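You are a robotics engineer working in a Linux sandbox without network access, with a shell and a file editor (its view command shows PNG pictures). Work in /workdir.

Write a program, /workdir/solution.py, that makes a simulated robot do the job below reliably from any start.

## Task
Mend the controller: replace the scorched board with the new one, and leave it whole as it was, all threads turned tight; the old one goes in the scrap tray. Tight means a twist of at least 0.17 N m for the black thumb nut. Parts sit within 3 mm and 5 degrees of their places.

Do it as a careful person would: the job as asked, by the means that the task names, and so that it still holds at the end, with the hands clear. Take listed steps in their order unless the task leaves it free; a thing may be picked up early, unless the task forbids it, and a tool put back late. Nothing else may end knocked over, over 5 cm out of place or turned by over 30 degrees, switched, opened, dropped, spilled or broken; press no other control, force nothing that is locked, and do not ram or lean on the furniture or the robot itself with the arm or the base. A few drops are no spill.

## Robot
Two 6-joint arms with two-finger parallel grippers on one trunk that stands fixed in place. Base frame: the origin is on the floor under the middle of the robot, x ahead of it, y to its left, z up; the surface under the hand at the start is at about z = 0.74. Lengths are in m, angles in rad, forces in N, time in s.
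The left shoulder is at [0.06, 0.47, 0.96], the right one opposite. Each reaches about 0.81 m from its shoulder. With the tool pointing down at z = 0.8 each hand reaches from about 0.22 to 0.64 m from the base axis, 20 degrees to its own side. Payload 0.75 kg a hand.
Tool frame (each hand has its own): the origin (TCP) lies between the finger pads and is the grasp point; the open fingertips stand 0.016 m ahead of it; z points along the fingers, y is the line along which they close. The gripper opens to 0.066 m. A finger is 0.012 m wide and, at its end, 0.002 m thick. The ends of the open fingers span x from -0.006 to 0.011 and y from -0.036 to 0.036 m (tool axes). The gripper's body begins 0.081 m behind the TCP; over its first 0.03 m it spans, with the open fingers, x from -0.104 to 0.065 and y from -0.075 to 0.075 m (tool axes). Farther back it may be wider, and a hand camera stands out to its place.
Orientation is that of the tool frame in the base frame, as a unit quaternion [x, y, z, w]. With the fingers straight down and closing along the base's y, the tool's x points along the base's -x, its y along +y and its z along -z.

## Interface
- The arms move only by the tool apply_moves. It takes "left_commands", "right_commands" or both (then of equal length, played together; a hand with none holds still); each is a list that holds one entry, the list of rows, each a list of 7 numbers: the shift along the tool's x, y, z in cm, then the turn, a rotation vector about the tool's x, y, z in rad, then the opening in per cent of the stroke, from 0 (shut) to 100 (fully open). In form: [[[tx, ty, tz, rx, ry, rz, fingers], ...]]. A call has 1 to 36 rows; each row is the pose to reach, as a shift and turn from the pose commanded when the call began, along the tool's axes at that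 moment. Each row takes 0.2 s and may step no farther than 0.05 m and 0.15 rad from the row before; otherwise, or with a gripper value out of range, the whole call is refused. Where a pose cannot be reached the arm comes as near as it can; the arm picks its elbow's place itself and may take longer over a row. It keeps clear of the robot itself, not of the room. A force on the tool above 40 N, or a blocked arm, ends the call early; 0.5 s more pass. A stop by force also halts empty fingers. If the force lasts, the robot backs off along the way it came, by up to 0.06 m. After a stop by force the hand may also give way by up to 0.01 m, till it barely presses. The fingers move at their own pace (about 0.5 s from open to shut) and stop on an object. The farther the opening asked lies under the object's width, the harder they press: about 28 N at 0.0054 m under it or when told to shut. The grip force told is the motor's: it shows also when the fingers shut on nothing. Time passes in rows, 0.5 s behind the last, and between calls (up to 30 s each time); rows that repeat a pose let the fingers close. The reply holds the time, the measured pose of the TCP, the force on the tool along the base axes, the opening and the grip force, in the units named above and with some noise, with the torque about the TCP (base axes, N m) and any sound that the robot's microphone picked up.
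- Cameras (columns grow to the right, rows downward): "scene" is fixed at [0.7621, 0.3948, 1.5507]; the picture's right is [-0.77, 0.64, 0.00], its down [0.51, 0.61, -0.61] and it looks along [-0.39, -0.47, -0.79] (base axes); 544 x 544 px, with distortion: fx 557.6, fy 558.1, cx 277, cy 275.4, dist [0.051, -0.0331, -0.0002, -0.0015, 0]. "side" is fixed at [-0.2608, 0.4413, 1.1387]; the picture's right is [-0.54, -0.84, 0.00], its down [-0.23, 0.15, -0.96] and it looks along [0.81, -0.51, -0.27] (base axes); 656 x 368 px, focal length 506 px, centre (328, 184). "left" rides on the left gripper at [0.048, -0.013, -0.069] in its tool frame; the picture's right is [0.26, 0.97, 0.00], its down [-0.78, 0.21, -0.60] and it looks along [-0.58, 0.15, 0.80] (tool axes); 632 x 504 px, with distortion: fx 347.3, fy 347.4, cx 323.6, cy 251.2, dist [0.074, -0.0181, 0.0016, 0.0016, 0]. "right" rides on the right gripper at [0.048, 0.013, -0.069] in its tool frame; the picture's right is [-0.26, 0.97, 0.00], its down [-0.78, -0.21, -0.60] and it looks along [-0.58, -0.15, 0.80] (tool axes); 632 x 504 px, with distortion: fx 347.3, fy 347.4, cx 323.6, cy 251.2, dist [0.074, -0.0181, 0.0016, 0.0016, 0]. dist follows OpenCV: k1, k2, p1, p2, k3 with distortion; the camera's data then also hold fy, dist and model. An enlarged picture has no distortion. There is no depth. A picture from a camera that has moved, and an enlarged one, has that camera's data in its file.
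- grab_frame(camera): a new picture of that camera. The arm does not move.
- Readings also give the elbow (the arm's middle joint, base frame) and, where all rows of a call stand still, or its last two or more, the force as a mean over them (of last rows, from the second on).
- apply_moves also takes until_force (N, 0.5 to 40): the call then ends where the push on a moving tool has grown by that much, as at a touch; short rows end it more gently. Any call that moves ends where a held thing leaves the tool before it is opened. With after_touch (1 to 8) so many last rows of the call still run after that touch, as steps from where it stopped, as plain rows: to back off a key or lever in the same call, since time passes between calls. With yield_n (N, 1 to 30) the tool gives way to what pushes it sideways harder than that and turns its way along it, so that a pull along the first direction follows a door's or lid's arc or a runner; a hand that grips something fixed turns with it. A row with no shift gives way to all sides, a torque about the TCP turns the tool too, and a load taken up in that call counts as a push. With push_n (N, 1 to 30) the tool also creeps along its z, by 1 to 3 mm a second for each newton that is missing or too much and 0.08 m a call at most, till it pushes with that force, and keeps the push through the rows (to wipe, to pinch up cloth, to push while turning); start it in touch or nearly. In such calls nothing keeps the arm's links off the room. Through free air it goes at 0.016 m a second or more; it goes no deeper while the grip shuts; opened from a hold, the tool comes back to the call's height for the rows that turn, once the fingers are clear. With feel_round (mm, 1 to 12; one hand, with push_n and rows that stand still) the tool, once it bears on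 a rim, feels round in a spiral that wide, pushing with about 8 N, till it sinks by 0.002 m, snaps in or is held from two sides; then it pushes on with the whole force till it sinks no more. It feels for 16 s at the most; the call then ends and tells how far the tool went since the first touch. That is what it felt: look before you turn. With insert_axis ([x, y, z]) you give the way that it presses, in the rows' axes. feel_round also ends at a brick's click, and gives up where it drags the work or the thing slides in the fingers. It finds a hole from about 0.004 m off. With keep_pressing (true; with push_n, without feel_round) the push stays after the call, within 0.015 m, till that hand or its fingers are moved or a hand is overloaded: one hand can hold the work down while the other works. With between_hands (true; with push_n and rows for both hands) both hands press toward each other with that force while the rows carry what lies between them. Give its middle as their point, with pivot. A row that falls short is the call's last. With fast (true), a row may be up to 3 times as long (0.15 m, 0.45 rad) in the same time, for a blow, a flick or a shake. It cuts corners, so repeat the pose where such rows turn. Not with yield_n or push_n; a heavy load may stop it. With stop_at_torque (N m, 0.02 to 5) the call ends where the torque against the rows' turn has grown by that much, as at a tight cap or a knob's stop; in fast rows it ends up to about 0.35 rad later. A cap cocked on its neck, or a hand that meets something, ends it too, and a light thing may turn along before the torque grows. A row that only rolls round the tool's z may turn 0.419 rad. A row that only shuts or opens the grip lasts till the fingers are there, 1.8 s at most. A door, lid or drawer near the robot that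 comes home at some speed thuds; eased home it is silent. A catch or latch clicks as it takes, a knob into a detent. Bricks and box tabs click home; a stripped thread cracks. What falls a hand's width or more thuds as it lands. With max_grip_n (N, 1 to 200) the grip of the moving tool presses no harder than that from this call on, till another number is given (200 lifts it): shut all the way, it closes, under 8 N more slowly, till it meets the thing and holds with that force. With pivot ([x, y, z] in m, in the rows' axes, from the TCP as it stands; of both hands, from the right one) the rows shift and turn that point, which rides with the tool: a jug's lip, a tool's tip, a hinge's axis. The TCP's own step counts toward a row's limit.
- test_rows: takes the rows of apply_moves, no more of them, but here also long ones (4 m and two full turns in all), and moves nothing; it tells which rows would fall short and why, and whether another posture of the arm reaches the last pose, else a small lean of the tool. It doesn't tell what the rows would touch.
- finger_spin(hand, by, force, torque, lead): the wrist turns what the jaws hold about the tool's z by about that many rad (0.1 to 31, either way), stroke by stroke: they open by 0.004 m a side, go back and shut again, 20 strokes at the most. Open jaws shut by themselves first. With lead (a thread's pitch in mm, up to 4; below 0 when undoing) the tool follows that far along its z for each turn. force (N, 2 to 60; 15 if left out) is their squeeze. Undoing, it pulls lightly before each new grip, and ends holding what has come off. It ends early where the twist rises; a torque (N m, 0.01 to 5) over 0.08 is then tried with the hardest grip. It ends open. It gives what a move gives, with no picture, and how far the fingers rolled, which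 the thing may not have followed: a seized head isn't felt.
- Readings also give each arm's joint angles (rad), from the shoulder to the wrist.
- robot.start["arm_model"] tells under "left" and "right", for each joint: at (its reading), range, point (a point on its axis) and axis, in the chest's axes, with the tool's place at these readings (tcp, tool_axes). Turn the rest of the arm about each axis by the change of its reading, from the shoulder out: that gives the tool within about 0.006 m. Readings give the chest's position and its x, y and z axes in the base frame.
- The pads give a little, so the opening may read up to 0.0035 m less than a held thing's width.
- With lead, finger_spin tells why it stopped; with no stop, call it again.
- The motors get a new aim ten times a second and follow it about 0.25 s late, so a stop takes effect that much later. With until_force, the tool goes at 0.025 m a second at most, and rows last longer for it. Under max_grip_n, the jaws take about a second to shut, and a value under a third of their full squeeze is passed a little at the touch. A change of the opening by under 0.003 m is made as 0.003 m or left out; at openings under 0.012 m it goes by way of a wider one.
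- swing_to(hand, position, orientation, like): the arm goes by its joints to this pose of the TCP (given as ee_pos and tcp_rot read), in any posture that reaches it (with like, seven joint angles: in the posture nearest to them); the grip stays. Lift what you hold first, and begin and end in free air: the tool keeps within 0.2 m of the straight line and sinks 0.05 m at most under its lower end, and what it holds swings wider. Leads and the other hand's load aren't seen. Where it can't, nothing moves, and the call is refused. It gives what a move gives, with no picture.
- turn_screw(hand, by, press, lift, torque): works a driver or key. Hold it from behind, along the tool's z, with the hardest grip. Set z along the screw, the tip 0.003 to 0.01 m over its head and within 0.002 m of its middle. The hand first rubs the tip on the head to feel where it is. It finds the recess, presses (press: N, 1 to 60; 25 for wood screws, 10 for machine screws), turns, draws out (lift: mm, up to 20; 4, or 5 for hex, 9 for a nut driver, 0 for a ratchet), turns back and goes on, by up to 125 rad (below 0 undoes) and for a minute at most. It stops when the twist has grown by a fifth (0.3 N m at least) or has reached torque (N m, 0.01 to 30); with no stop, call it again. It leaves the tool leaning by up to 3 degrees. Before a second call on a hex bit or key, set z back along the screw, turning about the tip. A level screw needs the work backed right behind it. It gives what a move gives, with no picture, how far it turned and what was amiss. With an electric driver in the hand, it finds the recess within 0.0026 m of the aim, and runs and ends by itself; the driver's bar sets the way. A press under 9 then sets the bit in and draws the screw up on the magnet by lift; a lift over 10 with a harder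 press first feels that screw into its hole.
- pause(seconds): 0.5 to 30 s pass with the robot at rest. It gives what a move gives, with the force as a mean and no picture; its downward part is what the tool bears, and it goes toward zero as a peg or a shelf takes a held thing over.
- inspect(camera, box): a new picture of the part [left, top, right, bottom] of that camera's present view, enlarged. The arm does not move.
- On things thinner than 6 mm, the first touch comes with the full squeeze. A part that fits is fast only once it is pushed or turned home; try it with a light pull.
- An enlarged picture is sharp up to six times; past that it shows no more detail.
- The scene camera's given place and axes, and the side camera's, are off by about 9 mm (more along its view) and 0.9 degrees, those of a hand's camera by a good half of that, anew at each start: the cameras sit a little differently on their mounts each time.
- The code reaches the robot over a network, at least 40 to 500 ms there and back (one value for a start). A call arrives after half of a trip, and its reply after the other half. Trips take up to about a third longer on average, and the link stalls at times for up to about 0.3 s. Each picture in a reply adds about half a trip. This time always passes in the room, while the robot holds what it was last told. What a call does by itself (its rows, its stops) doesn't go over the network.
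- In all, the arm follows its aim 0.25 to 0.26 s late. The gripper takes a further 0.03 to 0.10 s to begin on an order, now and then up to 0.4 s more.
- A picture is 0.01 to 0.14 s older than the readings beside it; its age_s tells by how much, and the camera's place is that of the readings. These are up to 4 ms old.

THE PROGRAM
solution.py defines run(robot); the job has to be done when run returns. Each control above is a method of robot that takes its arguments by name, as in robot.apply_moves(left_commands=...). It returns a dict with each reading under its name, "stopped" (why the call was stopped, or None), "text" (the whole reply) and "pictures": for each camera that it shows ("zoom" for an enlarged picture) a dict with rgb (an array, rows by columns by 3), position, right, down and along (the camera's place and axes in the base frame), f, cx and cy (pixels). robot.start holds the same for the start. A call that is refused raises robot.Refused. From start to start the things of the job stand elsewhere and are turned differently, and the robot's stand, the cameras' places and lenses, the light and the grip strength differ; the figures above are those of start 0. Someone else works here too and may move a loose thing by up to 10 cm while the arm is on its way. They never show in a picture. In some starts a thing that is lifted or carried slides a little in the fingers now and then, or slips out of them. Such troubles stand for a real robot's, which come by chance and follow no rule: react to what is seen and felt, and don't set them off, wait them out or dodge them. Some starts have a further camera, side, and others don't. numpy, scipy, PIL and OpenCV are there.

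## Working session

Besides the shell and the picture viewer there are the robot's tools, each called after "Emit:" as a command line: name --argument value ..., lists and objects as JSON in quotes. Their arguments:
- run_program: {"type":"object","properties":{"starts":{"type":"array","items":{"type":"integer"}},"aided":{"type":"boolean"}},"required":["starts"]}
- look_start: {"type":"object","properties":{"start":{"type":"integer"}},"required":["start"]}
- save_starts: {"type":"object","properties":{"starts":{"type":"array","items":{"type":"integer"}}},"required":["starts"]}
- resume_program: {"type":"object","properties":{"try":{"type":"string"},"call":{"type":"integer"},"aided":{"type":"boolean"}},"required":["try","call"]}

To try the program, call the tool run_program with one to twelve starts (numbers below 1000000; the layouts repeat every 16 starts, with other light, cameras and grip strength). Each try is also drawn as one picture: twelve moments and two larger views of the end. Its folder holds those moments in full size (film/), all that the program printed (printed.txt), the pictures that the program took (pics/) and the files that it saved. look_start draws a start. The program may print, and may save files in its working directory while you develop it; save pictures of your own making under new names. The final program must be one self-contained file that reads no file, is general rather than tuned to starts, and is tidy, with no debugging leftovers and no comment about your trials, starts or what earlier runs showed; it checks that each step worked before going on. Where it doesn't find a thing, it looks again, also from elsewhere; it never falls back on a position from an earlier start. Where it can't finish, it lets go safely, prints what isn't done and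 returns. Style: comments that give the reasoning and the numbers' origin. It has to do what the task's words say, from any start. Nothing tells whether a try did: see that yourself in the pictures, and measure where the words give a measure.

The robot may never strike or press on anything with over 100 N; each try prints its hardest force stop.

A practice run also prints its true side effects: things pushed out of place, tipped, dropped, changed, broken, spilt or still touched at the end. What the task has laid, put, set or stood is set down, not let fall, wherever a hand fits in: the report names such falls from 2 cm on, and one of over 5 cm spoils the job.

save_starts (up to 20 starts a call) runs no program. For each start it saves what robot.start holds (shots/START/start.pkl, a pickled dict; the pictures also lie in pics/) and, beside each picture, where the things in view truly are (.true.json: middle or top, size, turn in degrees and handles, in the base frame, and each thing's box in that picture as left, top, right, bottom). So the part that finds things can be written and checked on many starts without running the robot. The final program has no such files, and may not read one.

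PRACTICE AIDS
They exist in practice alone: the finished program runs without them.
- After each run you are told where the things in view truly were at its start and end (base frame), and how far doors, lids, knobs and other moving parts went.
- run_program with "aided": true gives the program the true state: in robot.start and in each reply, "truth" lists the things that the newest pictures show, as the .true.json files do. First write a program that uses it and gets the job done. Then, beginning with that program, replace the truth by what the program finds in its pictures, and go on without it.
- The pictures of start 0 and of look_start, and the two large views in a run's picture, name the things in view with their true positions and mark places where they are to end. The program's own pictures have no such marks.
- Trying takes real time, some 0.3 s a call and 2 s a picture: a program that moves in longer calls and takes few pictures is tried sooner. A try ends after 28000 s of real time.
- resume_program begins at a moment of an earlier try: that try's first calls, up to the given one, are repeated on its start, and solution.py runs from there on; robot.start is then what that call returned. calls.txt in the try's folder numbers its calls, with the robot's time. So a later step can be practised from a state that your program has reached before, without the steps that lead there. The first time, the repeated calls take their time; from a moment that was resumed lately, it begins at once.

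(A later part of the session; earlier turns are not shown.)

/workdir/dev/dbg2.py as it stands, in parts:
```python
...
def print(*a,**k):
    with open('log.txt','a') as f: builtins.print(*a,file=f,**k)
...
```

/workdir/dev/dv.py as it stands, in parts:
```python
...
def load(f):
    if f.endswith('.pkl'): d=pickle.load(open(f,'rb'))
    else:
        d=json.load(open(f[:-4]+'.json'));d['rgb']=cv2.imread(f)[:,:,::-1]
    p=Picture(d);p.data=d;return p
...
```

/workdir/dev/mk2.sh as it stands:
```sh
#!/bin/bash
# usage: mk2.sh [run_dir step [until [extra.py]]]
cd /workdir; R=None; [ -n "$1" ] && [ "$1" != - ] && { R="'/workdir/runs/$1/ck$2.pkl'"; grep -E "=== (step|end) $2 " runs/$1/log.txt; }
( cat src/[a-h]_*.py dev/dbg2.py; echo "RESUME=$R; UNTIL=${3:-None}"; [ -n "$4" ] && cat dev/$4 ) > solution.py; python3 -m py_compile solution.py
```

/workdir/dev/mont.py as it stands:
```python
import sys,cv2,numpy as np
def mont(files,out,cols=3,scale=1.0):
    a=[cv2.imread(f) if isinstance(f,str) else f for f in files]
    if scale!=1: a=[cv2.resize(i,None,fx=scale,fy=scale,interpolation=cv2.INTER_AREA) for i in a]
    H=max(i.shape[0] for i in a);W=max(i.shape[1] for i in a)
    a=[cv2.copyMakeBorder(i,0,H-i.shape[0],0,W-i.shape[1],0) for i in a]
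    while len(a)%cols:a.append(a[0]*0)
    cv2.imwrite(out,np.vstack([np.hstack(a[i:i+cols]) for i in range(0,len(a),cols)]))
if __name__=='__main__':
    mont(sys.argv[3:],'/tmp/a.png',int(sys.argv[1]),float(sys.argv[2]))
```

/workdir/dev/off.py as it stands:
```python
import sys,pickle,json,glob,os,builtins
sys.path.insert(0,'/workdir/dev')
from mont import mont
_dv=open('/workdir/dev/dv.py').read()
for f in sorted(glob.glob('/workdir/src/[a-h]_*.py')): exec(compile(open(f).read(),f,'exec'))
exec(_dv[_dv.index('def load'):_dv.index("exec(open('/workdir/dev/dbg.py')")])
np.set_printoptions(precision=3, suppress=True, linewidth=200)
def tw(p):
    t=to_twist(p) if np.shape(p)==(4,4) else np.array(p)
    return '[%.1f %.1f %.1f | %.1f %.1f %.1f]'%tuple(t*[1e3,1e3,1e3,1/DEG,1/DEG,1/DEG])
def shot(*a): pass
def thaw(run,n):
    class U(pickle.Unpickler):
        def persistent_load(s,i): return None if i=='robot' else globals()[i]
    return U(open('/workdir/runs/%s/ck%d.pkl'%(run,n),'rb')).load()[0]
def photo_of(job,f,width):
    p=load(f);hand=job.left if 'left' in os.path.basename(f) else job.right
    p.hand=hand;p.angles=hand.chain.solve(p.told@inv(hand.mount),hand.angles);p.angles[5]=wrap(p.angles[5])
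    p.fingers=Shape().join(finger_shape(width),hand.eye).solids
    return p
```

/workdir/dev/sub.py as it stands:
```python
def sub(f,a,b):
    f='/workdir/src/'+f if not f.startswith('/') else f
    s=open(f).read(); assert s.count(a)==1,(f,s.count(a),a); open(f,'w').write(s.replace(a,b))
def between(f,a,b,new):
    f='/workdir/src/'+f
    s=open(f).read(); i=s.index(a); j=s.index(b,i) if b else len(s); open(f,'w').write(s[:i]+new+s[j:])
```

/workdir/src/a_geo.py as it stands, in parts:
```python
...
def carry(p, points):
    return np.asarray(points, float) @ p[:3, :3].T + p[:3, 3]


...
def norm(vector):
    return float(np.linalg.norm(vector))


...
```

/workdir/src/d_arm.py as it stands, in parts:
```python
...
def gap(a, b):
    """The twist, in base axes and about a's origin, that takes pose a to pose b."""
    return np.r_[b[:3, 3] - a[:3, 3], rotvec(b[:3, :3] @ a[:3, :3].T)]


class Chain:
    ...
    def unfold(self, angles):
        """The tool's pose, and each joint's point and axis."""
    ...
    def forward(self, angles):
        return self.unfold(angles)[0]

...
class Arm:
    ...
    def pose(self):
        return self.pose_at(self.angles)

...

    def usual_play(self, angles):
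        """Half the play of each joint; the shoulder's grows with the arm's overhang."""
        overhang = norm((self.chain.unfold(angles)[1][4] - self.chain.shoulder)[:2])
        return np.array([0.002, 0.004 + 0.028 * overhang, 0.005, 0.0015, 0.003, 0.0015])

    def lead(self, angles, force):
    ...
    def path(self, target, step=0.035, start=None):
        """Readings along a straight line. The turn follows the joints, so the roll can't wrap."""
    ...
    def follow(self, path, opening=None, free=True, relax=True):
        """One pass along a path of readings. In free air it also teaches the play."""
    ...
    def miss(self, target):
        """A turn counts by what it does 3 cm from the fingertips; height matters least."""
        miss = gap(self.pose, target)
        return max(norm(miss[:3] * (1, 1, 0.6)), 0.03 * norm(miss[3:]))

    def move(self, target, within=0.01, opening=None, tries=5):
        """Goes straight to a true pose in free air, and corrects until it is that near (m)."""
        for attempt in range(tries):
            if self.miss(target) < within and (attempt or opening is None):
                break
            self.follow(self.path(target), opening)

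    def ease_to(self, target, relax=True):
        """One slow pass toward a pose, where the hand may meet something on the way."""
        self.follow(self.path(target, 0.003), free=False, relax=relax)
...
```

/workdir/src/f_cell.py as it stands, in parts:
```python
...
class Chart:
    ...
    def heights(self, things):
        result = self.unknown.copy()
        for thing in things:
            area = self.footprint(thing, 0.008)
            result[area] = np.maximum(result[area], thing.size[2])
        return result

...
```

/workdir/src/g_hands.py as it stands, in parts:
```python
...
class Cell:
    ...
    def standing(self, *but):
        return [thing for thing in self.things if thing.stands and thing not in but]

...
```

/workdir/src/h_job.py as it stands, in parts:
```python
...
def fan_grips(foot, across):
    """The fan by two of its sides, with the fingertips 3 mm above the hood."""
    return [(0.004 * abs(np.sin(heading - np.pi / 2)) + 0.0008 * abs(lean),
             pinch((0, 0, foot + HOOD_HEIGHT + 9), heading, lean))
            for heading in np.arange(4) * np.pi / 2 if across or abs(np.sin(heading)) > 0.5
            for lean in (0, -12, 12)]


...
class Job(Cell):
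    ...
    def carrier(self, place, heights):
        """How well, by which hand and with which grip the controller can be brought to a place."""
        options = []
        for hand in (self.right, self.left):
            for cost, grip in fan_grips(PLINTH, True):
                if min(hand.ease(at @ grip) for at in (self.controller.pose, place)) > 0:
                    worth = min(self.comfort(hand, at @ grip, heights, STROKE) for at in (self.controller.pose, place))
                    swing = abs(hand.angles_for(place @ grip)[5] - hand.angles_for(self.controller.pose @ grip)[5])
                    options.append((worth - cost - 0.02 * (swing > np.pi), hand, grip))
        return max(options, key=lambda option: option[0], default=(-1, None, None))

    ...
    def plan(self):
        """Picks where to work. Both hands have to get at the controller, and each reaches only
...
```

```bash
cd /workdir; python3 - <<'EOF'
exec(open('/workdir/dev/sub.py').read())
sub('d_arm.py','''        """Goes straight to a true pose in free air, and corrects until it is that near (m)."""
        for attempt in range(tries):
            if self.miss(target) < within and (attempt or opening is None):
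                break
            self.follow(self.path(target), opening)
''','''        """Goes straight to a true pose in free air, and corrects until it is that near (m).
        A load near the payload may be more than the shoulder lifts when it is far out. It then
        slides along the bench, so it is taken slowly, and its lag isn't mistaken for play."""
        for attempt in range(tries):
            if self.miss(target) < within and (attempt or opening is None):
                break
            self.follow(self.path(target, 0.008 if self.load else 0.035), opening, free=not self.load)
''')
sub('d_arm.py','''    def usual_play(self, angles):
        """Half the play of each joint; the shoulder's grows with the arm's overhang."""
        overhang = norm((self.chain.unfold(angles)[1][4] - self.chain.shoulder)[:2])
        return np.array([0.002, 0.004 + 0.028 * overhang, 0.005, 0.0015, 0.003, 0.0015])
''','''    def overhang(self, at):
        """How far out from the shoulder the wrist is at a pose."""
        return norm((carry(at, self.chain.wrist) - self.chain.shoulder)[:2])

    def usual_play(self, angles):
        """Half the play of each joint; the shoulder's grows with the arm's overhang."""
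        return np.array([0.002, 0.004 + 0.028 * self.overhang(self.chain.forward(angles)), 0.005, 0.0015, 0.003, 0.0015])
''')
sub('h_job.py','''                    options.append((worth - cost - 0.02 * (swing > np.pi), hand, grip))
''','''                    # Past half a metre out, the shoulder is near its limit with this load.
                    strain = sum(max(hand.overhang(at @ grip) - 0.5, 0) for at in (self.controller.pose, place))
                    options.append((worth - cost - 0.02 * (swing > np.pi) - 0.15 * strain, hand, grip))
''')
sub('h_job.py','''(0.004 * abs(np.sin(heading - np.pi / 2)) + 0.0008 * abs(lean),''','''(0.004 * abs(np.sin(heading - np.pi / 2)) + 0.0005 * abs(lean),''')
EOF
cat > /tmp/t1.py <<'EOF'
exec(open('/workdir/dev/off.py').read())
for n in range(64,76):
    job=thaw('037_start%d'%n,1)
    old=[l for l in open('/workdir/runs/037_start%d/log.txt'%n) if l.startswith('plan')][0].split('[')[2][:12]
    place=job.plan()
    if place is not job.controller.pose and norm(gap(place,job.controller.pose))>1e-6:
        w,hand,grip=job.carrier(place,job.chart.heights(job.standing(job.controller)))
        print('   ',n,'old',old,hand.name,'%.3f'%w,'%.3f %.3f'%(hand.overhang(job.controller.pose@grip),hand.overhang(place@grip)),'lean %.0f'%np.degrees(np.arccos(-grip[2,2])))
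EOF
python3 /tmp/t1.py | cut -c1-130
```

```text
plan 0.020026819079266227 [440.6 -84.2 740.0 | 0.0 0.0 -23.3] [345.0 -60.0 740.0 | 0.0 0.0 -90.0]
    64 old 345.0 -60.0  right 0.023 0.504 0.477 lean 12
plan 0.021858117071771238 [310.4 -39.6 740.0 | 0.0 0.0 -53.6] [315.0 -45.0 740.0 | 0.0 0.0 -90.0]
    65 old 315.0 -45.0  right 0.030 0.495 0.494 lean 0
plan 0.019836018147155684 [409.1 -75.2 740.0 | 0.0 0.0 -60.1] [360.0 -60.0 740.0 | 0.0 0.0 -75.0]
    66 old 360.0 -60.0  right 0.024 0.489 0.477 lean 12
plan 0.019769111392879214 [406.5 -108.2 740.0 | -0.0 -0.0 -152.2] [300.0 -75.0 740.0 | 0.0 0.0 -90.0]
    67 old 300.0 -75.0  right 0.030 0.500 0.464 lean 0
plan 0.01486770050026359 [442.5 57.0 740.0 | -0.0 -0.0 -92.5] [300.0 -15.0 740.0 | 0.0 0.0 -90.0]
    68 old 330.0 -45.0  left 0.016 0.531 0.522 lean 12
plan 0.021886126592901803 [309.9 -47.6 740.0 | 0.0 0.0 -66.1] [315.0 -45.0 740.0 | 0.0 0.0 -90.0]
    69 old 315.0 -45.0  right 0.030 0.493 0.497 lean 0
plan 0.03 [318.7 -55.6 740.0 | 0.0 0.0 -70.6] [318.7 -55.6 740.0 | 0.0 0.0 -70.6]
plan 0.011216629752181208 [427.1 53.7 740.0 | -0.0 -0.0 -95.2] [345.0 -30.0 740.0 | 0.0 0.0 -90.0]
    71 old 345.0 -45.0  left 0.012 0.526 0.557 lean 12
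plan 0.03 [304.5 -70.0 740.0 | -0.0 -0.0 -102.2] [304.5 -70.0 740.0 | -0.0 -0.0 -102.2]
plan 0.016869936990197797 [476.4 -142.4 740.0 | 0.0 0.0 -61.2] [360.0 -45.0 740.0 | 0.0 0.0 -60.0]
    73 old 360.0 -45.0  right 0.024 0.490 0.484 lean 12
plan 0.014273085553250225 [475.9 92.0 740.0 | 0.0 0.0 -54.3] [285.0 -15.0 740.0 | 0.0 0.0 -90.0]
    74 old 285.0 -15.0  left 0.017 0.522 0.498 lean 12
plan 0.019294291439238064 [462.6 -126.9 740.0 | -0.0 -0.0 -103.5] [345.0 -60.0 740.0 | 0.0 0.0 -90.0]
    75 old 345.0 -60.0  right 0.026 0.527 0.498 lean 0
```

```bash
cd /workdir; dev/mk2.sh
```

```text
(no output)
```

Emit:
run_program --starts '[76,77,78,79,80,82,84,87,89,90,103,100]'

```text
start 76: the program ran to its end; ended at 969 s after 534 calls; force stops 0; side effects: none; picture: runs/039_start76/film.png
truly, at the start (base frame, m): controller base middle [0.45, -0.169, 0.78], turned -74.0 degrees; fan hood middle [0.45, -0.169, 0.791], turned -74.0 degrees; board middle [0.314, -0.336, 0.773], turned -106.0 degrees; black thumb nut middle [0.433, -0.108, 0.821], turned -74.0 degrees; black thumb nut middle [0.467, -0.229, 0.821], turned -74.0 degrees; scrap top [0.445, 0.13, 0.744], turned -90.0 degrees; card rest middle [0.315, -0.332, 0.751], turned -106.0 degrees; scrap tray middle [0.445, 0.13, 0.754], turned -90.0 degrees; controller leaflet middle [0.645, -0.186, 0.873], turned -99.0 degrees
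truly, at the end (base frame, m): controller base middle [0.459, -0.16, 0.78], turned -75.0 degrees; fan hood middle [0.46, -0.16, 0.791], turned -75.0 degrees; board middle [0.468, -0.192, 0.781], turned -75.0 degrees; black thumb nut middle [0.443, -0.099, 0.821], turned 7.0 degrees; black thumb nut middle [0.475, -0.221, 0.821], turned 34.0 degrees; scorched board middle [0.451, 0.133, 0.75], turned 87.0 degrees; scrap top [0.445, 0.13, 0.744], turned -90.0 degrees; card rest middle [0.315, -0.333, 0.751], turned -106.0 degrees; label middle [0.443, 0.5, 0.815], turned -90.0 degrees; label feeder middle [0.476, 0.5, 0.777], turned -90.0 degrees; scrap tray middle [0.445, 0.13, 0.754], turned -90.0 degrees; controller leaflet middle [0.645, -0.186, 0.873], turned -99.0 degrees; mailer right inner wall middle [0.357, 0.653, 0.741], turned to 0.0 degrees (shut 90.0, open 0.0); mailer right wall top middle [0.357, 0.693, 0.741], turned to 0.0 degrees (shut 90.0, open 0.0)
truly, parts that move: mailer right inner wall turns from 90 (shut) to 0 (open) degrees: 0 at the start, 0 to 0 on the way, 0 at the end; mailer right wall top turns from 90 (shut) to 0 (open) degrees: 0 at the start, 0 to 0 on the way, 0 at the end

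start 77: the program ran to its end; ended at 903 s after 472 calls; force stops 0; side effects: none; picture: runs/039_start77/film.png
truly, at the start (base frame, m): controller base middle [0.325, -0.208, 0.78], turned -88.0 degrees; fan hood middle [0.325, -0.208, 0.791], turned -88.0 degrees; board middle [0.422, -0.299, 0.773], turned -120.0 degrees; black thumb nut middle [0.323, -0.145, 0.821], turned -88.0 degrees; black thumb nut middle [0.327, -0.271, 0.821], turned -88.0 degrees; scrap top [0.491, 0.013, 0.744], turned 62.0 degrees; scrap tray middle [0.491, 0.013, 0.754], turned 62.0 degrees; card rest middle [0.424, -0.296, 0.751], turned -120.0 degrees; controller leaflet middle [0.724, -0.05, 0.873], turned -95.0 degrees
truly, at the end (base frame, m): controller base middle [0.332, -0.212, 0.78], turned -88.0 degrees; fan hood middle [0.331, -0.212, 0.791], turned -88.0 degrees; board middle [0.333, -0.245, 0.781], turned -88.0 degrees; black thumb nut middle [0.329, -0.149, 0.821], turned -84.0 degrees; black thumb nut middle [0.334, -0.275, 0.821], turned -10.0 degrees; scorched board middle [0.495, 0.007, 0.75], turned 122.0 degrees; scrap top [0.491, 0.013, 0.744], turned 62.0 degrees; card rest middle [0.424, -0.297, 0.751], turned -119.0 degrees; label middle [0.443, 0.5, 0.815], turned -90.0 degrees; label feeder middle [0.476, 0.5, 0.777], turned -90.0 degrees

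start 78: the program ran to its end; ended at 1030 s after 479 calls; force stops 0; side effects: none; picture: runs/039_start78/film.png
truly, at the start (base frame, m): controller base middle [0.37, -0.142, 0.78], turned -141.0 degrees; fan hood middle [0.37, -0.142, 0.791], turned -141.0 degrees; board middle [0.453, -0.296, 0.773], turned -109.0 degrees; black thumb nut middle [0.419, -0.102, 0.821], turned -141.0 degrees; black thumb nut middle [0.322, -0.182, 0.821], turned -141.0 degrees; scrap top [0.481, 0.041, 0.744], turned 78.0 degrees; scrap tray middle [0.481, 0.041, 0.754], turned 78.0 degrees; card rest middle [0.455, -0.293, 0.751], turned -109.0 degrees; controller leaflet middle [0.712, -0.074, 0.873], turned -86.0 degrees
truly, at the end (base frame, m): controller base middle [0.381, -0.135, 0.78], turned -140.0 degrees; fan hood middle [0.381, -0.135, 0.791], turned -140.0 degrees; board middle [0.356, -0.156, 0.781], turned -141.0 degrees; black thumb nut middle [0.43, -0.095, 0.821], turned -145.0 degrees; black thumb nut middle [0.333, -0.175, 0.821], turned -56.0 degrees; scorched board middle [0.486, 0.043, 0.75], turned 109.0 degrees; scrap top [0.481, 0.041, 0.744], turned 78.0 degrees; card rest middle [0.455, -0.293, 0.751], turned -109.0 degrees; label middle [0.443, 0.55, 0.815], turned -90.0 degrees; label feeder middle [0.476, 0.55, 0.777], turned -90.0 degrees; scrap tray middle [0.481, 0.041, 0.754], turned 78.0 degrees

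start 79: the program ran to its end; ended at 931 s after 543 calls; force stops 0; side effects: dr nut0 is still touched; picture: runs/039_start79/film.png
truly, at the start (base frame, m): controller base middle [0.488, -0.179, 0.78], turned -92.0 degrees; fan hood middle [0.488, -0.179, 0.791], turned -92.0 degrees; board middle [0.327, -0.198, 0.773], turned -69.0 degrees; black thumb nut middle [0.49, -0.116, 0.821], turned -92.0 degrees; black thumb nut middle [0.486, -0.242, 0.821], turned -92.0 degrees; scrap top [0.348, 0.037, 0.744], turned -163.0 degrees; scrap tray middle [0.348, 0.037, 0.754], turned -163.0 degrees; card rest middle [0.326, -0.194, 0.751], turned -69.0 degrees; controller leaflet middle [0.646, 0.049, 0.873], turned -87.0 degrees
truly, at the end (base frame, m): controller base middle [0.395, -0.119, 0.78], turned -52.0 degrees; fan hood middle [0.394, -0.119, 0.791], turned -52.0 degrees; board middle [0.375, -0.095, 0.781], turned -52.0 degrees; board middle [0.395, -0.12, 0.781], turned -52.0 degrees; board middle [0.415, -0.145, 0.781], turned -52.0 degrees; black thumb nut middle [0.533, 0.076, 1.09], turned 68.0 degrees; black thumb nut middle [0.249, -0.105, 0.747], turned 141.0 degrees; scorched board middle [0.35, 0.035, 0.75], turned -164.0 degrees; scrap top [0.348, 0.037, 0.744], turned -163.0 degrees; controller leaflet middle [0.646, 0.049, 0.873], turned -87.0 degrees; label middle [0.393, 0.6, 0.815], turned -90.0 degrees; label feeder middle [0.426, 0.6, 0.777], turned -90.0 degrees; scrap tray middle [0.348, 0.037, 0.754], turned -163.0 degrees
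FAILED at step 10

start 80: the program ran to its end; ended at 460 s after 240 calls; force stops 0; side effects: none; picture: runs/039_start80/film.png
truly, at the start (base frame, m): controller base middle [0.443, -0.081, 0.78], turned -23.0 degrees; fan hood middle [0.443, -0.081, 0.791], turned -23.0 degrees; board middle [0.493, -0.226, 0.773], turned -54.0 degrees; black thumb nut middle [0.385, -0.056, 0.821], turned -23.0 degrees; black thumb nut middle [0.501, -0.106, 0.821], turned -23.0 degrees; scrap top [0.445, 0.23, 0.744], turned -90.0 degrees; scrap tray middle [0.445, 0.23, 0.754], turned -90.0 degrees; card rest middle [0.49, -0.223, 0.751], turned -54.0 degrees; controller leaflet middle [0.716, -0.065, 0.873], turned -78.0 degrees
truly, at the end (base frame, m): controller base middle [0.343, -0.055, 0.78], turned -90.0 degrees; fan hood middle [0.255, -0.207, 0.777], turned -105.0 degrees; board middle [0.343, -0.024, 0.781], turned -90.0 degrees; board middle [0.343, -0.056, 0.781], turned -90.0 degrees; board middle [0.493, -0.226, 0.773], turned -54.0 degrees; black thumb nut middle [0.344, -0.224, 0.747], turned 110.0 degrees; black thumb nut middle [0.343, -0.3, 0.747], turned 125.0 degrees; scorched board middle [0.343, -0.088, 0.781], turned -90.0 degrees; scrap top [0.445, 0.23, 0.744], turned -90.0 degrees; card rest middle [0.49, -0.223, 0.751], turned -54.0 degrees; scrap tray middle [0.445, 0.23, 0.754], turned -90.0 degrees; label middle [0.443, 0.6, 0.815], turned -90.0 degrees; controller leaflet middle [0.716, -0.065, 0.873], turned -78.0 degrees; label feeder middle [0.476, 0.6, 0.777], turned -90.0 degrees
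FAILED at step 4

start 82: the program ran to its end; ended at 928 s after 500 calls; force stops 0; side effects: none; picture: runs/039_start82/film.png
truly, at the start (base frame, m): controller base middle [0.412, -0.073, 0.78], turned -60.0 degrees; fan hood middle [0.412, -0.073, 0.791], turned -60.0 degrees; board middle [0.254, -0.2, 0.773], turned -95.0 degrees; black thumb nut middle [0.381, -0.019, 0.821], turned -60.0 degrees; black thumb nut middle [0.444, -0.128, 0.821], turned -60.0 degrees; scrap top [0.395, 0.23, 0.744], turned -90.0 degrees; scrap tray middle [0.395, 0.23, 0.754], turned -90.0 degrees; card rest middle [0.254, -0.197, 0.751], turned -95.0 degrees; controller leaflet middle [0.653, -0.087, 0.873], turned -88.0 degrees
truly, at the end (base frame, m): controller base middle [0.415, -0.066, 0.78], turned -60.0 degrees; fan hood middle [0.416, -0.067, 0.791], turned -60.0 degrees; board middle [0.431, -0.095, 0.781], turned -60.0 degrees; black thumb nut middle [0.383, -0.012, 0.821], turned -33.0 degrees; black thumb nut middle [0.446, -0.121, 0.821], turned -35.0 degrees; scorched board middle [0.394, 0.23, 0.75], turned 92.0 degrees; scrap top [0.395, 0.23, 0.744], turned -90.0 degrees; scrap tray middle [0.395, 0.23, 0.754], turned -90.0 degrees; card rest middle [0.254, -0.198, 0.751], turned -95.0 degrees; label middle [0.393, 0.6, 0.815], turned -90.0 degrees; label feeder middle [0.426, 0.6, 0.777], turned -90.0 degrees

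start 84: the program ran to its end; ended at 754 s after 335 calls; force stops 0; side effects: none; picture: runs/039_start84/film.png
truly, at the start (base frame, m): controller base middle [0.444, 0.057, 0.78], turned -93.0 degrees; fan hood middle [0.444, 0.057, 0.791], turned -93.0 degrees; board middle [0.467, -0.112, 0.773], turned -110.0 degrees; black thumb nut middle [0.446, 0.12, 0.821], turned -93.0 degrees; black thumb nut middle [0.441, -0.006, 0.821], turned -93.0 degrees; scrap top [0.495, 0.28, 0.744], turned -90.0 degrees; card rest middle [0.468, -0.109, 0.751], turned -110.0 degrees; controller leaflet middle [0.631, -0.095, 0.873], turned -88.0 degrees; scrap tray middle [0.495, 0.28, 0.754], turned -90.0 degrees
truly, at the end (base frame, m): controller base middle [0.302, -0.012, 0.78], turned -90.0 degrees; fan hood middle [0.303, -0.012, 0.791], turned -90.0 degrees; board middle [0.303, -0.045, 0.781], turned -90.0 degrees; black thumb nut middle [0.468, -0.021, 0.747], turned 50.0 degrees; black thumb nut middle [0.282, -0.152, 0.747], turned 140.0 degrees; scorched board middle [0.499, 0.281, 0.75], turned 91.0 degrees; scrap top [0.495, 0.28, 0.744], turned -90.0 degrees; scrap tray middle [0.495, 0.28, 0.754], turned -90.0 degrees; card rest middle [0.468, -0.109, 0.751], turned -110.0 degrees; label middle [0.493, 0.65, 0.815], turned -90.0 degrees; controller leaflet middle [0.631, -0.095, 0.873], turned -88.0 degrees; label feeder middle [0.526, 0.65, 0.777], turned -90.0 degrees
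FAILED at step 10

start 87: the program ran to its end; ended at 1134 s after 538 calls; force stops 0; side effects: none; picture: runs/039_start87/film.png
truly, at the start (base frame, m): controller base middle [0.423, 0.056, 0.78], turned -95.0 degrees; fan hood middle [0.423, 0.056, 0.791], turned -95.0 degrees; board middle [0.554, -0.113, 0.773], turned -73.0 degrees; black thumb nut middle [0.428, 0.119, 0.821], turned -95.0 degrees; black thumb nut middle [0.417, -0.007, 0.821], turned -95.0 degrees; scrap top [0.545, 0.33, 0.744], turned -90.0 degrees; card rest middle [0.553, -0.109, 0.751], turned -73.0 degrees; scrap tray middle [0.545, 0.33, 0.754], turned -90.0 degrees
truly, at the end (base frame, m): controller base middle [0.422, 0.058, 0.78], turned -94.0 degrees; fan hood middle [0.423, 0.058, 0.791], turned -94.0 degrees; board middle [0.42, 0.025, 0.781], turned -94.0 degrees; black thumb nut middle [0.427, 0.121, 0.821], turned -70.0 degrees; black thumb nut middle [0.417, -0.005, 0.821], turned -84.0 degrees; scorched board middle [0.552, 0.332, 0.75], turned 91.0 degrees; scrap top [0.545, 0.329, 0.744], turned -90.0 degrees; scrap tray middle [0.545, 0.329, 0.754], turned -90.0 degrees; card rest middle [0.554, -0.109, 0.751], turned -73.0 degrees

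start 89: the program ran to its end; ended at 823 s after 421 calls; force stops 0; side effects: none; picture: runs/039_start89/film.png
truly, at the start (base frame, m): controller base middle [0.476, -0.145, 0.78], turned -61.0 degrees; fan hood middle [0.476, -0.145, 0.791], turned -61.0 degrees; board middle [0.347, -0.276, 0.773], turned -65.0 degrees; black thumb nut middle [0.446, -0.09, 0.821], turned -61.0 degrees; black thumb nut middle [0.507, -0.201, 0.821], turned -61.0 degrees; scrap top [0.445, 0.13, 0.744], turned -90.0 degrees; scrap tray middle [0.445, 0.13, 0.754], turned -90.0 degrees; card rest middle [0.345, -0.273, 0.751], turned -65.0 degrees; controller leaflet middle [0.71, -0.12, 0.873], turned -97.0 degrees
truly, at the end (base frame, m): controller base middle [0.355, -0.064, 0.78], turned -56.0 degrees; fan hood middle [0.355, -0.064, 0.791], turned -57.0 degrees; board middle [0.373, -0.091, 0.781], turned -56.0 degrees; black thumb nut middle [0.32, -0.012, 0.821], turned -33.0 degrees; black thumb nut middle [0.42, -0.147, 0.747], turned 92.0 degrees; scorched board middle [0.449, 0.132, 0.75], turned 91.0 degrees; scrap top [0.445, 0.13, 0.744], turned -90.0 degrees; card rest middle [0.345, -0.273, 0.751], turned -65.0 degrees; label middle [0.443, 0.5, 0.815], turned -90.0 degrees; label feeder middle [0.476, 0.5, 0.777], turned -90.0 degrees; scrap tray middle [0.445, 0.13, 0.754], turned -90.0 degrees; mailer right inner wall middle [0.357, 0.653, 0.741], turned to 0.0 degrees (shut 90.0, open 0.0); mailer right wall top middle [0.357, 0.693, 0.741], turned to 0.0 degrees (shut 90.0, open 0.0)
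truly, parts that move: mailer right inner wall turns from 90 (shut) to 0 (open) degrees: 0 at the start, 0 to 0 on the way, 0 at the end; mailer right wall top turns from 90 (shut) to 0 (open) degrees: 0 at the start, 0 to 0 on the way, 0 at the end
FAILED at step 11

start 90: the program ran to its end; ended at 1175 s after 665 calls; force stops 0; side effects: none; picture: runs/039_start90/film.png
truly, at the start (base frame, m): controller base middle [0.476, 0.092, 0.78], turned -54.0 degrees; fan hood middle [0.476, 0.092, 0.791], turned -54.0 degrees; board middle [0.406, -0.124, 0.773], turned -52.0 degrees; black thumb nut middle [0.439, 0.143, 0.821], turned -54.0 degrees; black thumb nut middle [0.513, 0.041, 0.821], turned -54.0 degrees; scrap top [0.495, 0.28, 0.744], turned -90.0 degrees; card rest middle [0.403, -0.121, 0.751], turned -52.0 degrees; scrap tray middle [0.495, 0.28, 0.754], turned -90.0 degrees; controller leaflet middle [0.683, 0.0, 0.873], turned -92.0 degrees
truly, at the end (base frame, m): controller base middle [0.476, 0.092, 0.78], turned -54.0 degrees; fan hood middle [0.477, 0.092, 0.791], turned -54.0 degrees; board middle [0.496, 0.065, 0.781], turned -54.0 degrees; black thumb nut middle [0.439, 0.143, 0.821], turned -75.0 degrees; black thumb nut middle [0.514, 0.041, 0.821], turned -58.0 degrees; scorched board middle [0.499, 0.279, 0.75], turned 91.0 degrees; scrap top [0.495, 0.28, 0.744], turned -90.0 degrees; scrap tray middle [0.495, 0.28, 0.754], turned -90.0 degrees; card rest middle [0.403, -0.121, 0.751], turned -52.0 degrees

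start 103: the program ran to its end; ended at 975 s after 487 calls; force stops 0; side effects: none; picture: runs/039_start103/film.png
truly, at the start (base frame, m): controller base middle [0.423, 0.056, 0.78], turned -95.0 degrees; fan hood middle [0.423, 0.056, 0.791], turned -95.0 degrees; board middle [0.554, -0.113, 0.773], turned -73.0 degrees; black thumb nut middle [0.428, 0.119, 0.821], turned -95.0 degrees; black thumb nut middle [0.417, -0.007, 0.821], turned -95.0 degrees; scrap top [0.545, 0.33, 0.744], turned -90.0 degrees; scrap tray middle [0.545, 0.33, 0.754], turned -90.0 degrees; card rest middle [0.553, -0.109, 0.751], turned -73.0 degrees
truly, at the end (base frame, m): controller base middle [0.424, 0.058, 0.78], turned -95.0 degrees; fan hood middle [0.424, 0.057, 0.791], turned -95.0 degrees; board middle [0.421, 0.025, 0.781], turned -95.0 degrees; black thumb nut middle [0.429, 0.12, 0.821], turned -72.0 degrees; black thumb nut middle [0.418, -0.005, 0.821], turned -87.0 degrees; scorched board middle [0.546, 0.331, 0.75], turned 95.0 degrees; scrap top [0.545, 0.33, 0.744], turned -90.0 degrees; scrap tray middle [0.545, 0.33, 0.754], turned -90.0 degrees; card rest middle [0.553, -0.109, 0.751], turned -73.0 degrees

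start 100: the program ran to its end; ended at 1103 s after 538 calls; force stops 0; side effects: none; picture: runs/039_start100/film.png
truly, at the start (base frame, m): controller base middle [0.443, 0.057, 0.78], turned -93.0 degrees; fan hood middle [0.443, 0.057, 0.791], turned -93.0 degrees; board middle [0.467, -0.112, 0.773], turned -110.0 degrees; black thumb nut middle [0.446, 0.12, 0.821], turned -93.0 degrees; black thumb nut middle [0.441, -0.006, 0.821], turned -93.0 degrees; scrap top [0.495, 0.28, 0.744], turned -90.0 degrees; card rest middle [0.468, -0.109, 0.751], turned -110.0 degrees; controller leaflet middle [0.631, -0.095, 0.873], turned -88.0 degrees; scrap tray middle [0.495, 0.28, 0.754], turned -90.0 degrees
truly, at the end (base frame, m): controller base middle [0.442, 0.053, 0.78], turned -93.0 degrees; fan hood middle [0.442, 0.053, 0.791], turned -93.0 degrees; board middle [0.44, 0.021, 0.781], turned -93.0 degrees; black thumb nut middle [0.445, 0.116, 0.821], turned -23.0 degrees; black thumb nut middle [0.439, -0.009, 0.821], turned -6.0 degrees; scorched board middle [0.501, 0.281, 0.75], turned 91.0 degrees; scrap top [0.495, 0.279, 0.744], turned -90.0 degrees; scrap tray middle [0.495, 0.279, 0.754], turned -90.0 degrees; card rest middle [0.468, -0.109, 0.751], turned -110.0 degrees; label middle [0.493, 0.65, 0.815], turned -90.0 degrees; controller leaflet middle [0.631, -0.095, 0.873], turned -88.0 degrees; label feeder middle [0.526, 0.65, 0.777], turned -90.0 degrees
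```

```bash
cd /workdir; dev/sum 12 170 10
```

```text
## runs/039_start100/ === end 13 call 538 t 1102.9
## runs/039_start103/ === end 13 call 487 t 975.1
## runs/039_start76/ === end 13 call 534 t 968.8
323:  STOP 498 stopped in row 10 (right hand): the held thing left the tool; the commanded pose is now the measured one
324:Trying again, since the right hand was stopped in row 10 (right hand): the held thing left the tool; the commanded pose is now the measured one.
325:DROP controller [388.1 -102.9 759.2 | 0.9 0.3 -76.1]
## runs/039_start77/ === end 13 call 472 t 903.2
## runs/039_start78/ === end 13 call 479 t 1029.5
## runs/039_start79/ === step 10 tighten the left nut call 310 t 587.0 cpu 43
59:  STOP 97 stopped in row 6 (right hand): the held thing left the tool; the commanded pose is now the measured one
60:Trying again, since the right hand was stopped in row 6 (right hand): the held thing left the tool; the commanded pose is now the measured one.
61:DROP left nut [504.0 -275.6 752.9 | 0.0 -0.0 -0.1]
205:Trying again, since the left nut has moved.
249:Trying again, since the left nut doesn't take its thread.
283:Trying again, since the left nut doesn't take its thread.
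298:Trying again, since the left nut isn't seen in the fingers.
300:Trying again, since the left nut isn't seen in the fingers.
308:    raise Upset(f"the {self.held.name} isn't seen in the fingers")
309:<run_path>.Upset: the left nut isn't seen in the fingers
## runs/039_start80/ === step 4 lift off the hood call 164 t 314.8 cpu 27
112:  STOP 178 stopped in row 8 (right hand): the held thing left the tool; the commanded pose is now the measured one
113:Trying again, since the right hand was stopped in row 8 (right hand): the held thing left the tool; the commanded pose is now the measured one.
114:DROP hood [384.1 -152.3 846.6 | -0.1 0.4 -60.9]
120:Trying again, since the hood isn't found.
126:Trying again, since the hood isn't found.
132:Trying again, since the hood isn't found.
138:Trying again, since the hood isn't found.
152:    raise Upset(f"the {thing.name} isn't found")
153:<run_path>.Upset: the hood isn't found
165:    raise Trouble(upset) from upset
## runs/039_start82/ === end 13 call 500 t 928.2
## runs/039_start84/ === step 10 tighten the left nut call 302 t 681.5 cpu 46
198:Trying again, since the left nut isn't where it was.
204:Trying again, since the left hand can't get at the left nut.
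207:Trying again, since the left hand can't get at the left nut.
211:Trying again, since the left hand can't get at the left nut.
214:Trying again, since the left hand can't get at the left nut.
220:    raise Upset(f"the {hand.name} hand can't get at the {thing.name}")
221:<run_path>.Upset: the left hand can't get at the left nut
233:    raise Trouble(upset) from upset
234:<run_path>.Trouble: the left hand can't get at the left nut
## runs/039_start87/ === end 13 call 538 t 1133.4
## runs/039_start89/ === step 11 tighten the right nut call 395 t 773.8 cpu 47
101:  STOP 157 stopped in row 9 (right hand): the held thing left the tool; the commanded pose is now the measured one
102:Trying again, since the right hand was stopped in row 9 (right hand): the held thing left the tool; the commanded pose is now the measured one.
103:DROP right nut [416.5 -129.1 841.3 | -1.6 0.7 151.4]
263:Trying again, since the left hand can't get at the right nut.
266:Trying again, since the left hand can't get at the right nut.
269:Trying again, since the left hand can't get at the right nut.
272:Trying again, since the left hand can't get at the right nut.
275:Trying again, since the left hand can't get at the right nut.
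281:    raise Upset(f"the {hand.name} hand can't get at the {thing.name}")
282:<run_path>.Upset: the left hand can't get at the right nut
## runs/039_start90/ === end 13 call 665 t 1175.4
356:  STOP 624 stopped in row 15 (left hand): the held thing left the tool; the commanded pose is now the measured one
357:Trying again, since the left hand was stopped in row 15 (left hand): the held thing left the tool; the commanded pose is now the measured one.
358:DROP controller [387.7 44.9 757.1 | -0.2 -0.5 -74.9]
```

```bash
cd /workdir; sed -n '55,66p;198,232p' runs/039_start79/log.txt | cut -c1-150; sed -n '108,126p' runs/039_start80/log.txt | cut -c1-150; ls runs/039_start79/*.jpg | sed 's/.*\///' | awk -F_ '{c=substr($2,2)+0; if((c>92&&c<110)||(c>308&&c<350))printf "%s ",$0}'; ls runs/039_start80/*.jpg | sed 's/.*\///' | awk -F_ '{c=substr($2,2)+0; if(c>170&&c<200)printf "%s ",$0}'
```

```text
  clasp r 0.0209 12.9
  wind -5.56 M 0.00 w 0.0205 F 16 [-2.2 -2.1 -0.9]
  gauge 0.88/50 0.75/39 [0.2 -0.9 10.8 | 0.1 -0.0 0.0] hand 11.3 rise 4.9 [-0.7 -1.1 -0.3 | -0.3 0.0 0.5] [ 0.4  0.6 -2.9]
  grasp left nut 0.78/43 [1.2 -0.0 0.5 | -0.1 1.5 -0.0] w 0.0205
  STOP 97 stopped in row 6 (right hand): the held thing left the tool; the commanded pose is now the measured one
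Trying again, since the right hand was stopped in row 6 (right hand): the held thing left the tool; the commanded pose is now the measured one.
DROP left nut [504.0 -275.6 752.9 | 0.0 -0.0 -0.1]
  see r controller 0.83/325 [0.1 -0.1 -0.2 | 0.2 0.1 0.6] chi 1
  count 1 1.0
  see r left nut 0.80/47 [45.8 2.9 -3.9 | 0.0 0.1 -0.1] chi 2
=== step 3 undo the right nut call 107 t 217.7 cpu 24
  see r controller 0.89/117 [-0.7 0.5 0.6 | 0.1 0.4 -0.1] chi 1
  in [0.1 1.1 0.2 | 0.2 -0.0 0.0] [-0.6 -1.1  2.6]
  hood [0.9 0.2 -0.1 | 0.0 -0.2 0.0] [-2.1 -4.  -1.1]
  see r controller 0.77/172 [-0.6 0.6 -0.0 | 0.0 0.1 0.1] chi 1
=== step 10 tighten the left nut call 310 t 587.0 cpu 43
  MISS r left nut 0.53/29
  see r left nut 0.74/34 [0.0 0.1 -2.9 | 2.9 -0.1 0.0] chi 1
  stage 0.070 miss 33.5 [-1.4 0.1 -2.4 | 0.0 0.1 -63.9]
Trying again, since the left nut has moved.
  see r controller 0.78/298 [-0.1 0.6 -0.1 | 0.2 -0.1 0.0] chi 1
  count 1 0.0
  see r left nut 0.65/34 [0.2 0.9 -4.3 | 0.2 -0.1 0.0] chi 1
  stage 0.070 miss 2.2 [0.8 -1.7 1.9 | 0.1 -0.2 -0.0]
  see r left nut 0.64/36 [0.6 1.2 -4.7 | -0.3 0.4 0.6] chi 3
  stage 0.020 miss 1.0 [-0.2 0.3 -1.6 | 0.0 -0.1 0.2]
  see r left nut 0.57/36 [0.1 0.1 -2.3 | 0.3 -0.3 0.5] chi 2
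  stage 0.000 miss 0.7 [0.4 -0.5 -0.1 | -0.1 -0.0 0.1]
  clasp r 0.0205 12.6
  grasp left nut 0.69/35 [-1.6 -0.1 2.6 | 0.0 -3.8 -0.0] w 0.0205
  grasp left nut 0.70/36 [-3.2 -0.1 4.7 | -0.1 5.3 0.0] w 0.0205
  see r controller 0.78/90 [-0.5 0.8 2.1 | 0.3 0.1 0.2] chi 2
  grasp left nut 0.64/34 [-3.0 -0.1 4.2 | -0.0 5.1 0.0] w 0.0205
  see r controller 0.68/57 [-0.1 0.3 0.4 | 0.0 -0.3 0.2] chi 0
  stage 0.030 miss 1.1 [-0.3 -0.9 -0.7 | -0.0 -0.1 0.1]
  aim [0.4 0.3 10.0 | 0.2 -0.2 0.1] 0.6443199575726051
  on [-0.8 0.2 3.8 | 0.2 -0.1 0.1] [0.4 1.  1.5]
  gauge 0.96/96 0.41/18 [0.4 1.1 11.7 | -0.0 0.0 0.0] hand 13.2 rise 7.1 [0.5 -0.0 -0.5 | -0.1 -0.1 -0.2] [ 0.8  1.4 -2.5]
  gauge 0.94/95 0.41/19 [0.6 0.7 12.9 | -0.0 0.0 0.0] hand 14.5 rise 8.8 [0.7 -0.1 -0.1 | -0.1 -0.1 -0.2] [ 0.6  0.2 -3. ]
  gauge 0.97/103 0.41/19 [0.1 1.3 18.0 | -0.0 0.0 -0.0] hand 19.5 rise 13.8 [0.7 -0.1 -0.2 | -0.0 -0.1 -0.2] [ 4.3  4.8 -1.6]
  gauge 0.95/100 0.41/19 [0.4 0.8 16.5 | -0.0 0.0 0.0] hand 18.1 rise 12.2 [0.9 0.1 -0.3 | -0.0 -0.1 -0.2] [ 3.   3.4 -0. ]
  grasp left nut 0.72/38 [-3.5 -0.1 4.7 | -0.0 9.1 0.0] w 0.0205
  see r controller 0.76/92 [1.0 0.4 -0.2 | 0.2 -0.2 -0.2] chi 0
  grasp left nut 0.63/34 [-3.4 -0.1 4.5 | 0.0 8.6 0.0] w 0.0205
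  see r controller 0.71/66 [-0.7 0.1 0.2 | -0.1 -0.2 0.3] chi 0
  stage 0.030 miss 1.5 [0.4 -1.0 -1.9 | 0.3 -0.2 0.1]
  aim [0.8 0.6 9.6 | 0.1 -0.1 0.0] 0.6461847846651753
  see r controller 0.72/211 [0.0 -0.3 -0.1 | -0.1 -0.1 0.0] chi 0
  stage 0.000 miss 0.9 [0.1 0.9 -0.2 | 0.0 -0.0 0.0]
  clasp r 0.0396 26.4
  grasp hood 0.83/188 [-0.1 -0.1 7.2 | -0.0 0.3 0.0] w 0.0396
  STOP 178 stopped in row 8 (right hand): the held thing left the tool; the commanded pose is now the measured one
Trying again, since the right hand was stopped in row 8 (right hand): the held thing left the tool; the commanded pose is now the measured one.
DROP hood [384.1 -152.3 846.6 | -0.1 0.4 -60.9]
  MISS r hood 0.19/67
  MISS r hood 0.24/74
  MISS r hood 0.18/84
  MISS r hood 0.18/58
  MISS r hood 0.24/76
Trying again, since the hood isn't found.
  MISS r hood 0.17/58
  MISS r hood 0.23/69
  MISS r hood 0.18/82
  MISS r hood 0.17/43
  MISS r hood 0.25/77
Trying again, since the hood isn't found.
s030_c93_grasp.jpg s031_c105_controller.jpg s032_c107_left_nut.jpg s033_c109_controller.jpg s090_c310_controller.jpg s091_c313_MISS.jpg s092_c313_left_nut.jpg s093_c318_controller.jpg s094_c320_left_nut.jpg s095_c323_left_nut.jpg s096_c326_left_nut.jpg s097_c329_grasp.jpg s098_c332_grasp.jpg s099_c332_controller.jpg s100_c336_grasp.jpg s101_c336_controller.jpg s102_c346_gauge.jpg s103_c348_gauge.jpg s050_c172_controller.jpg s051_c176_grasp.jpg s052_c184_MISS.jpg s053_c186_MISS.jpg s054_c188_MISS.jpg s055_c190_MISS.jpg s056_c192_MISS.jpg s057_c196_MISS.jpg s058_c198_MISS.jpg 
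```

```bash
cd /workdir/runs/039_start79; python3 ../../dev/mont.py 3 0.75 s032* s095* s100* ../039_start80/s052* ../039_start80/s053* ../039_start80/s054*
```

```text
(no output)
```

View /tmp/a.png

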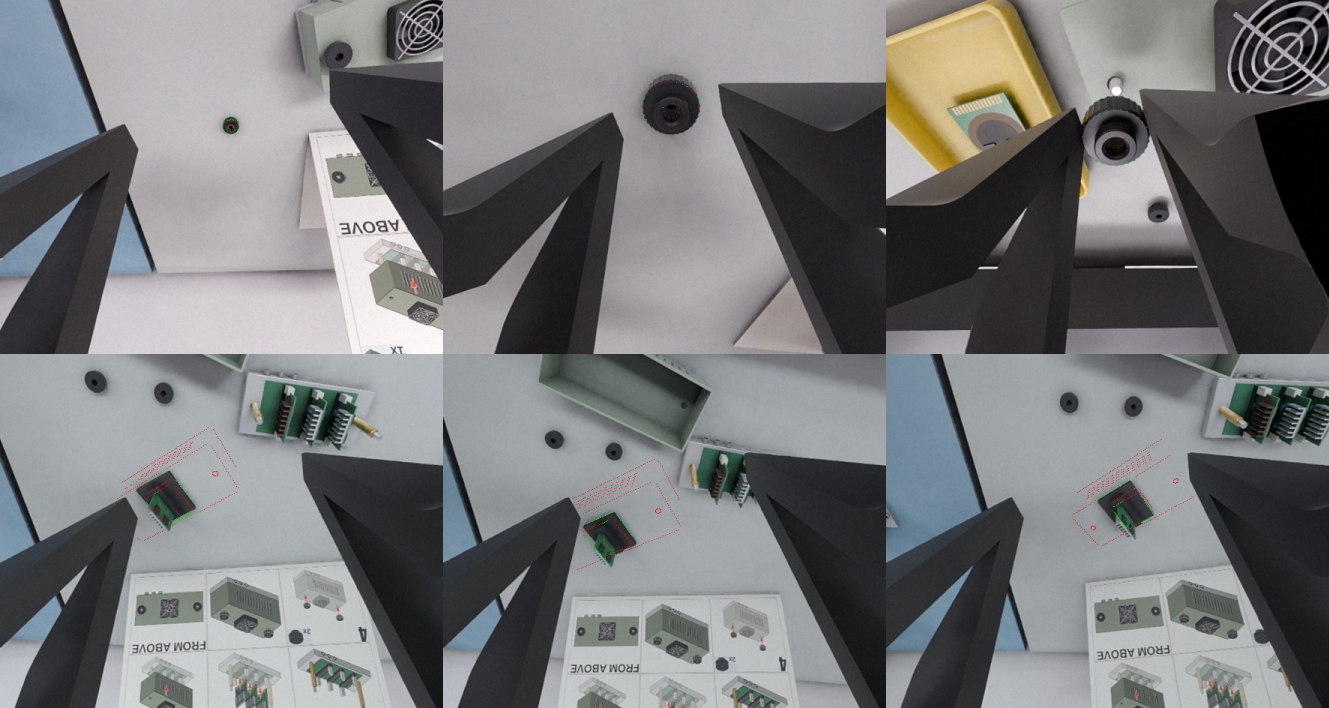

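```bash
cd /workdir; ls runs/039_start79/pics | sed -n '1,3p'; ls runs/039_start79/pics | grep -E "^(09[0-9]|10[0-9]|0[0-9][0-9])_" | grep png | wc -l; cat > /tmp/t2.py <<'EOF'
exec(open('/workdir/dev/off.py').read())
job=thaw('039_start79',10)
print(job.right.chain.limits.T)
im=[cv2.imread(glob.glob('/workdir/runs/039_start79/%s*'%s)[0]) for s in ('s100','s096','s094')]
out=[]
for i,(cx,cy,r) in zip(im,((305,185,70),(305,190,70),(305,110,35))):
    c=cv2.resize(i[cy-r:cy+r,cx-r:cx+r],(490,490),interpolation=cv2.INTER_CUBIC)
    out.append((255*(c/255.)**0.55).astype(np.uint8))
cv2.imwrite('/tmp/a.png',np.hstack(out))
EOF
python3 /tmp/t2.py; grep -n "grab_frame" runs/039_start79/calls.txt | sed -n '1,2p'; ls runs/039_start79/pics | tail -3
```

```text
000_left.json
000_left.png
000_right.json
30
[[-3.054 -1.815  0.035 -3.054 -1.833 -3.054]
 [ 3.054  1.222  3.107  3.054  2.199  3.054]]
3:3 7.2 s grab_frame
4:4 7.6 s grab_frame
576_right.png
596_right.json
596_right.png
```

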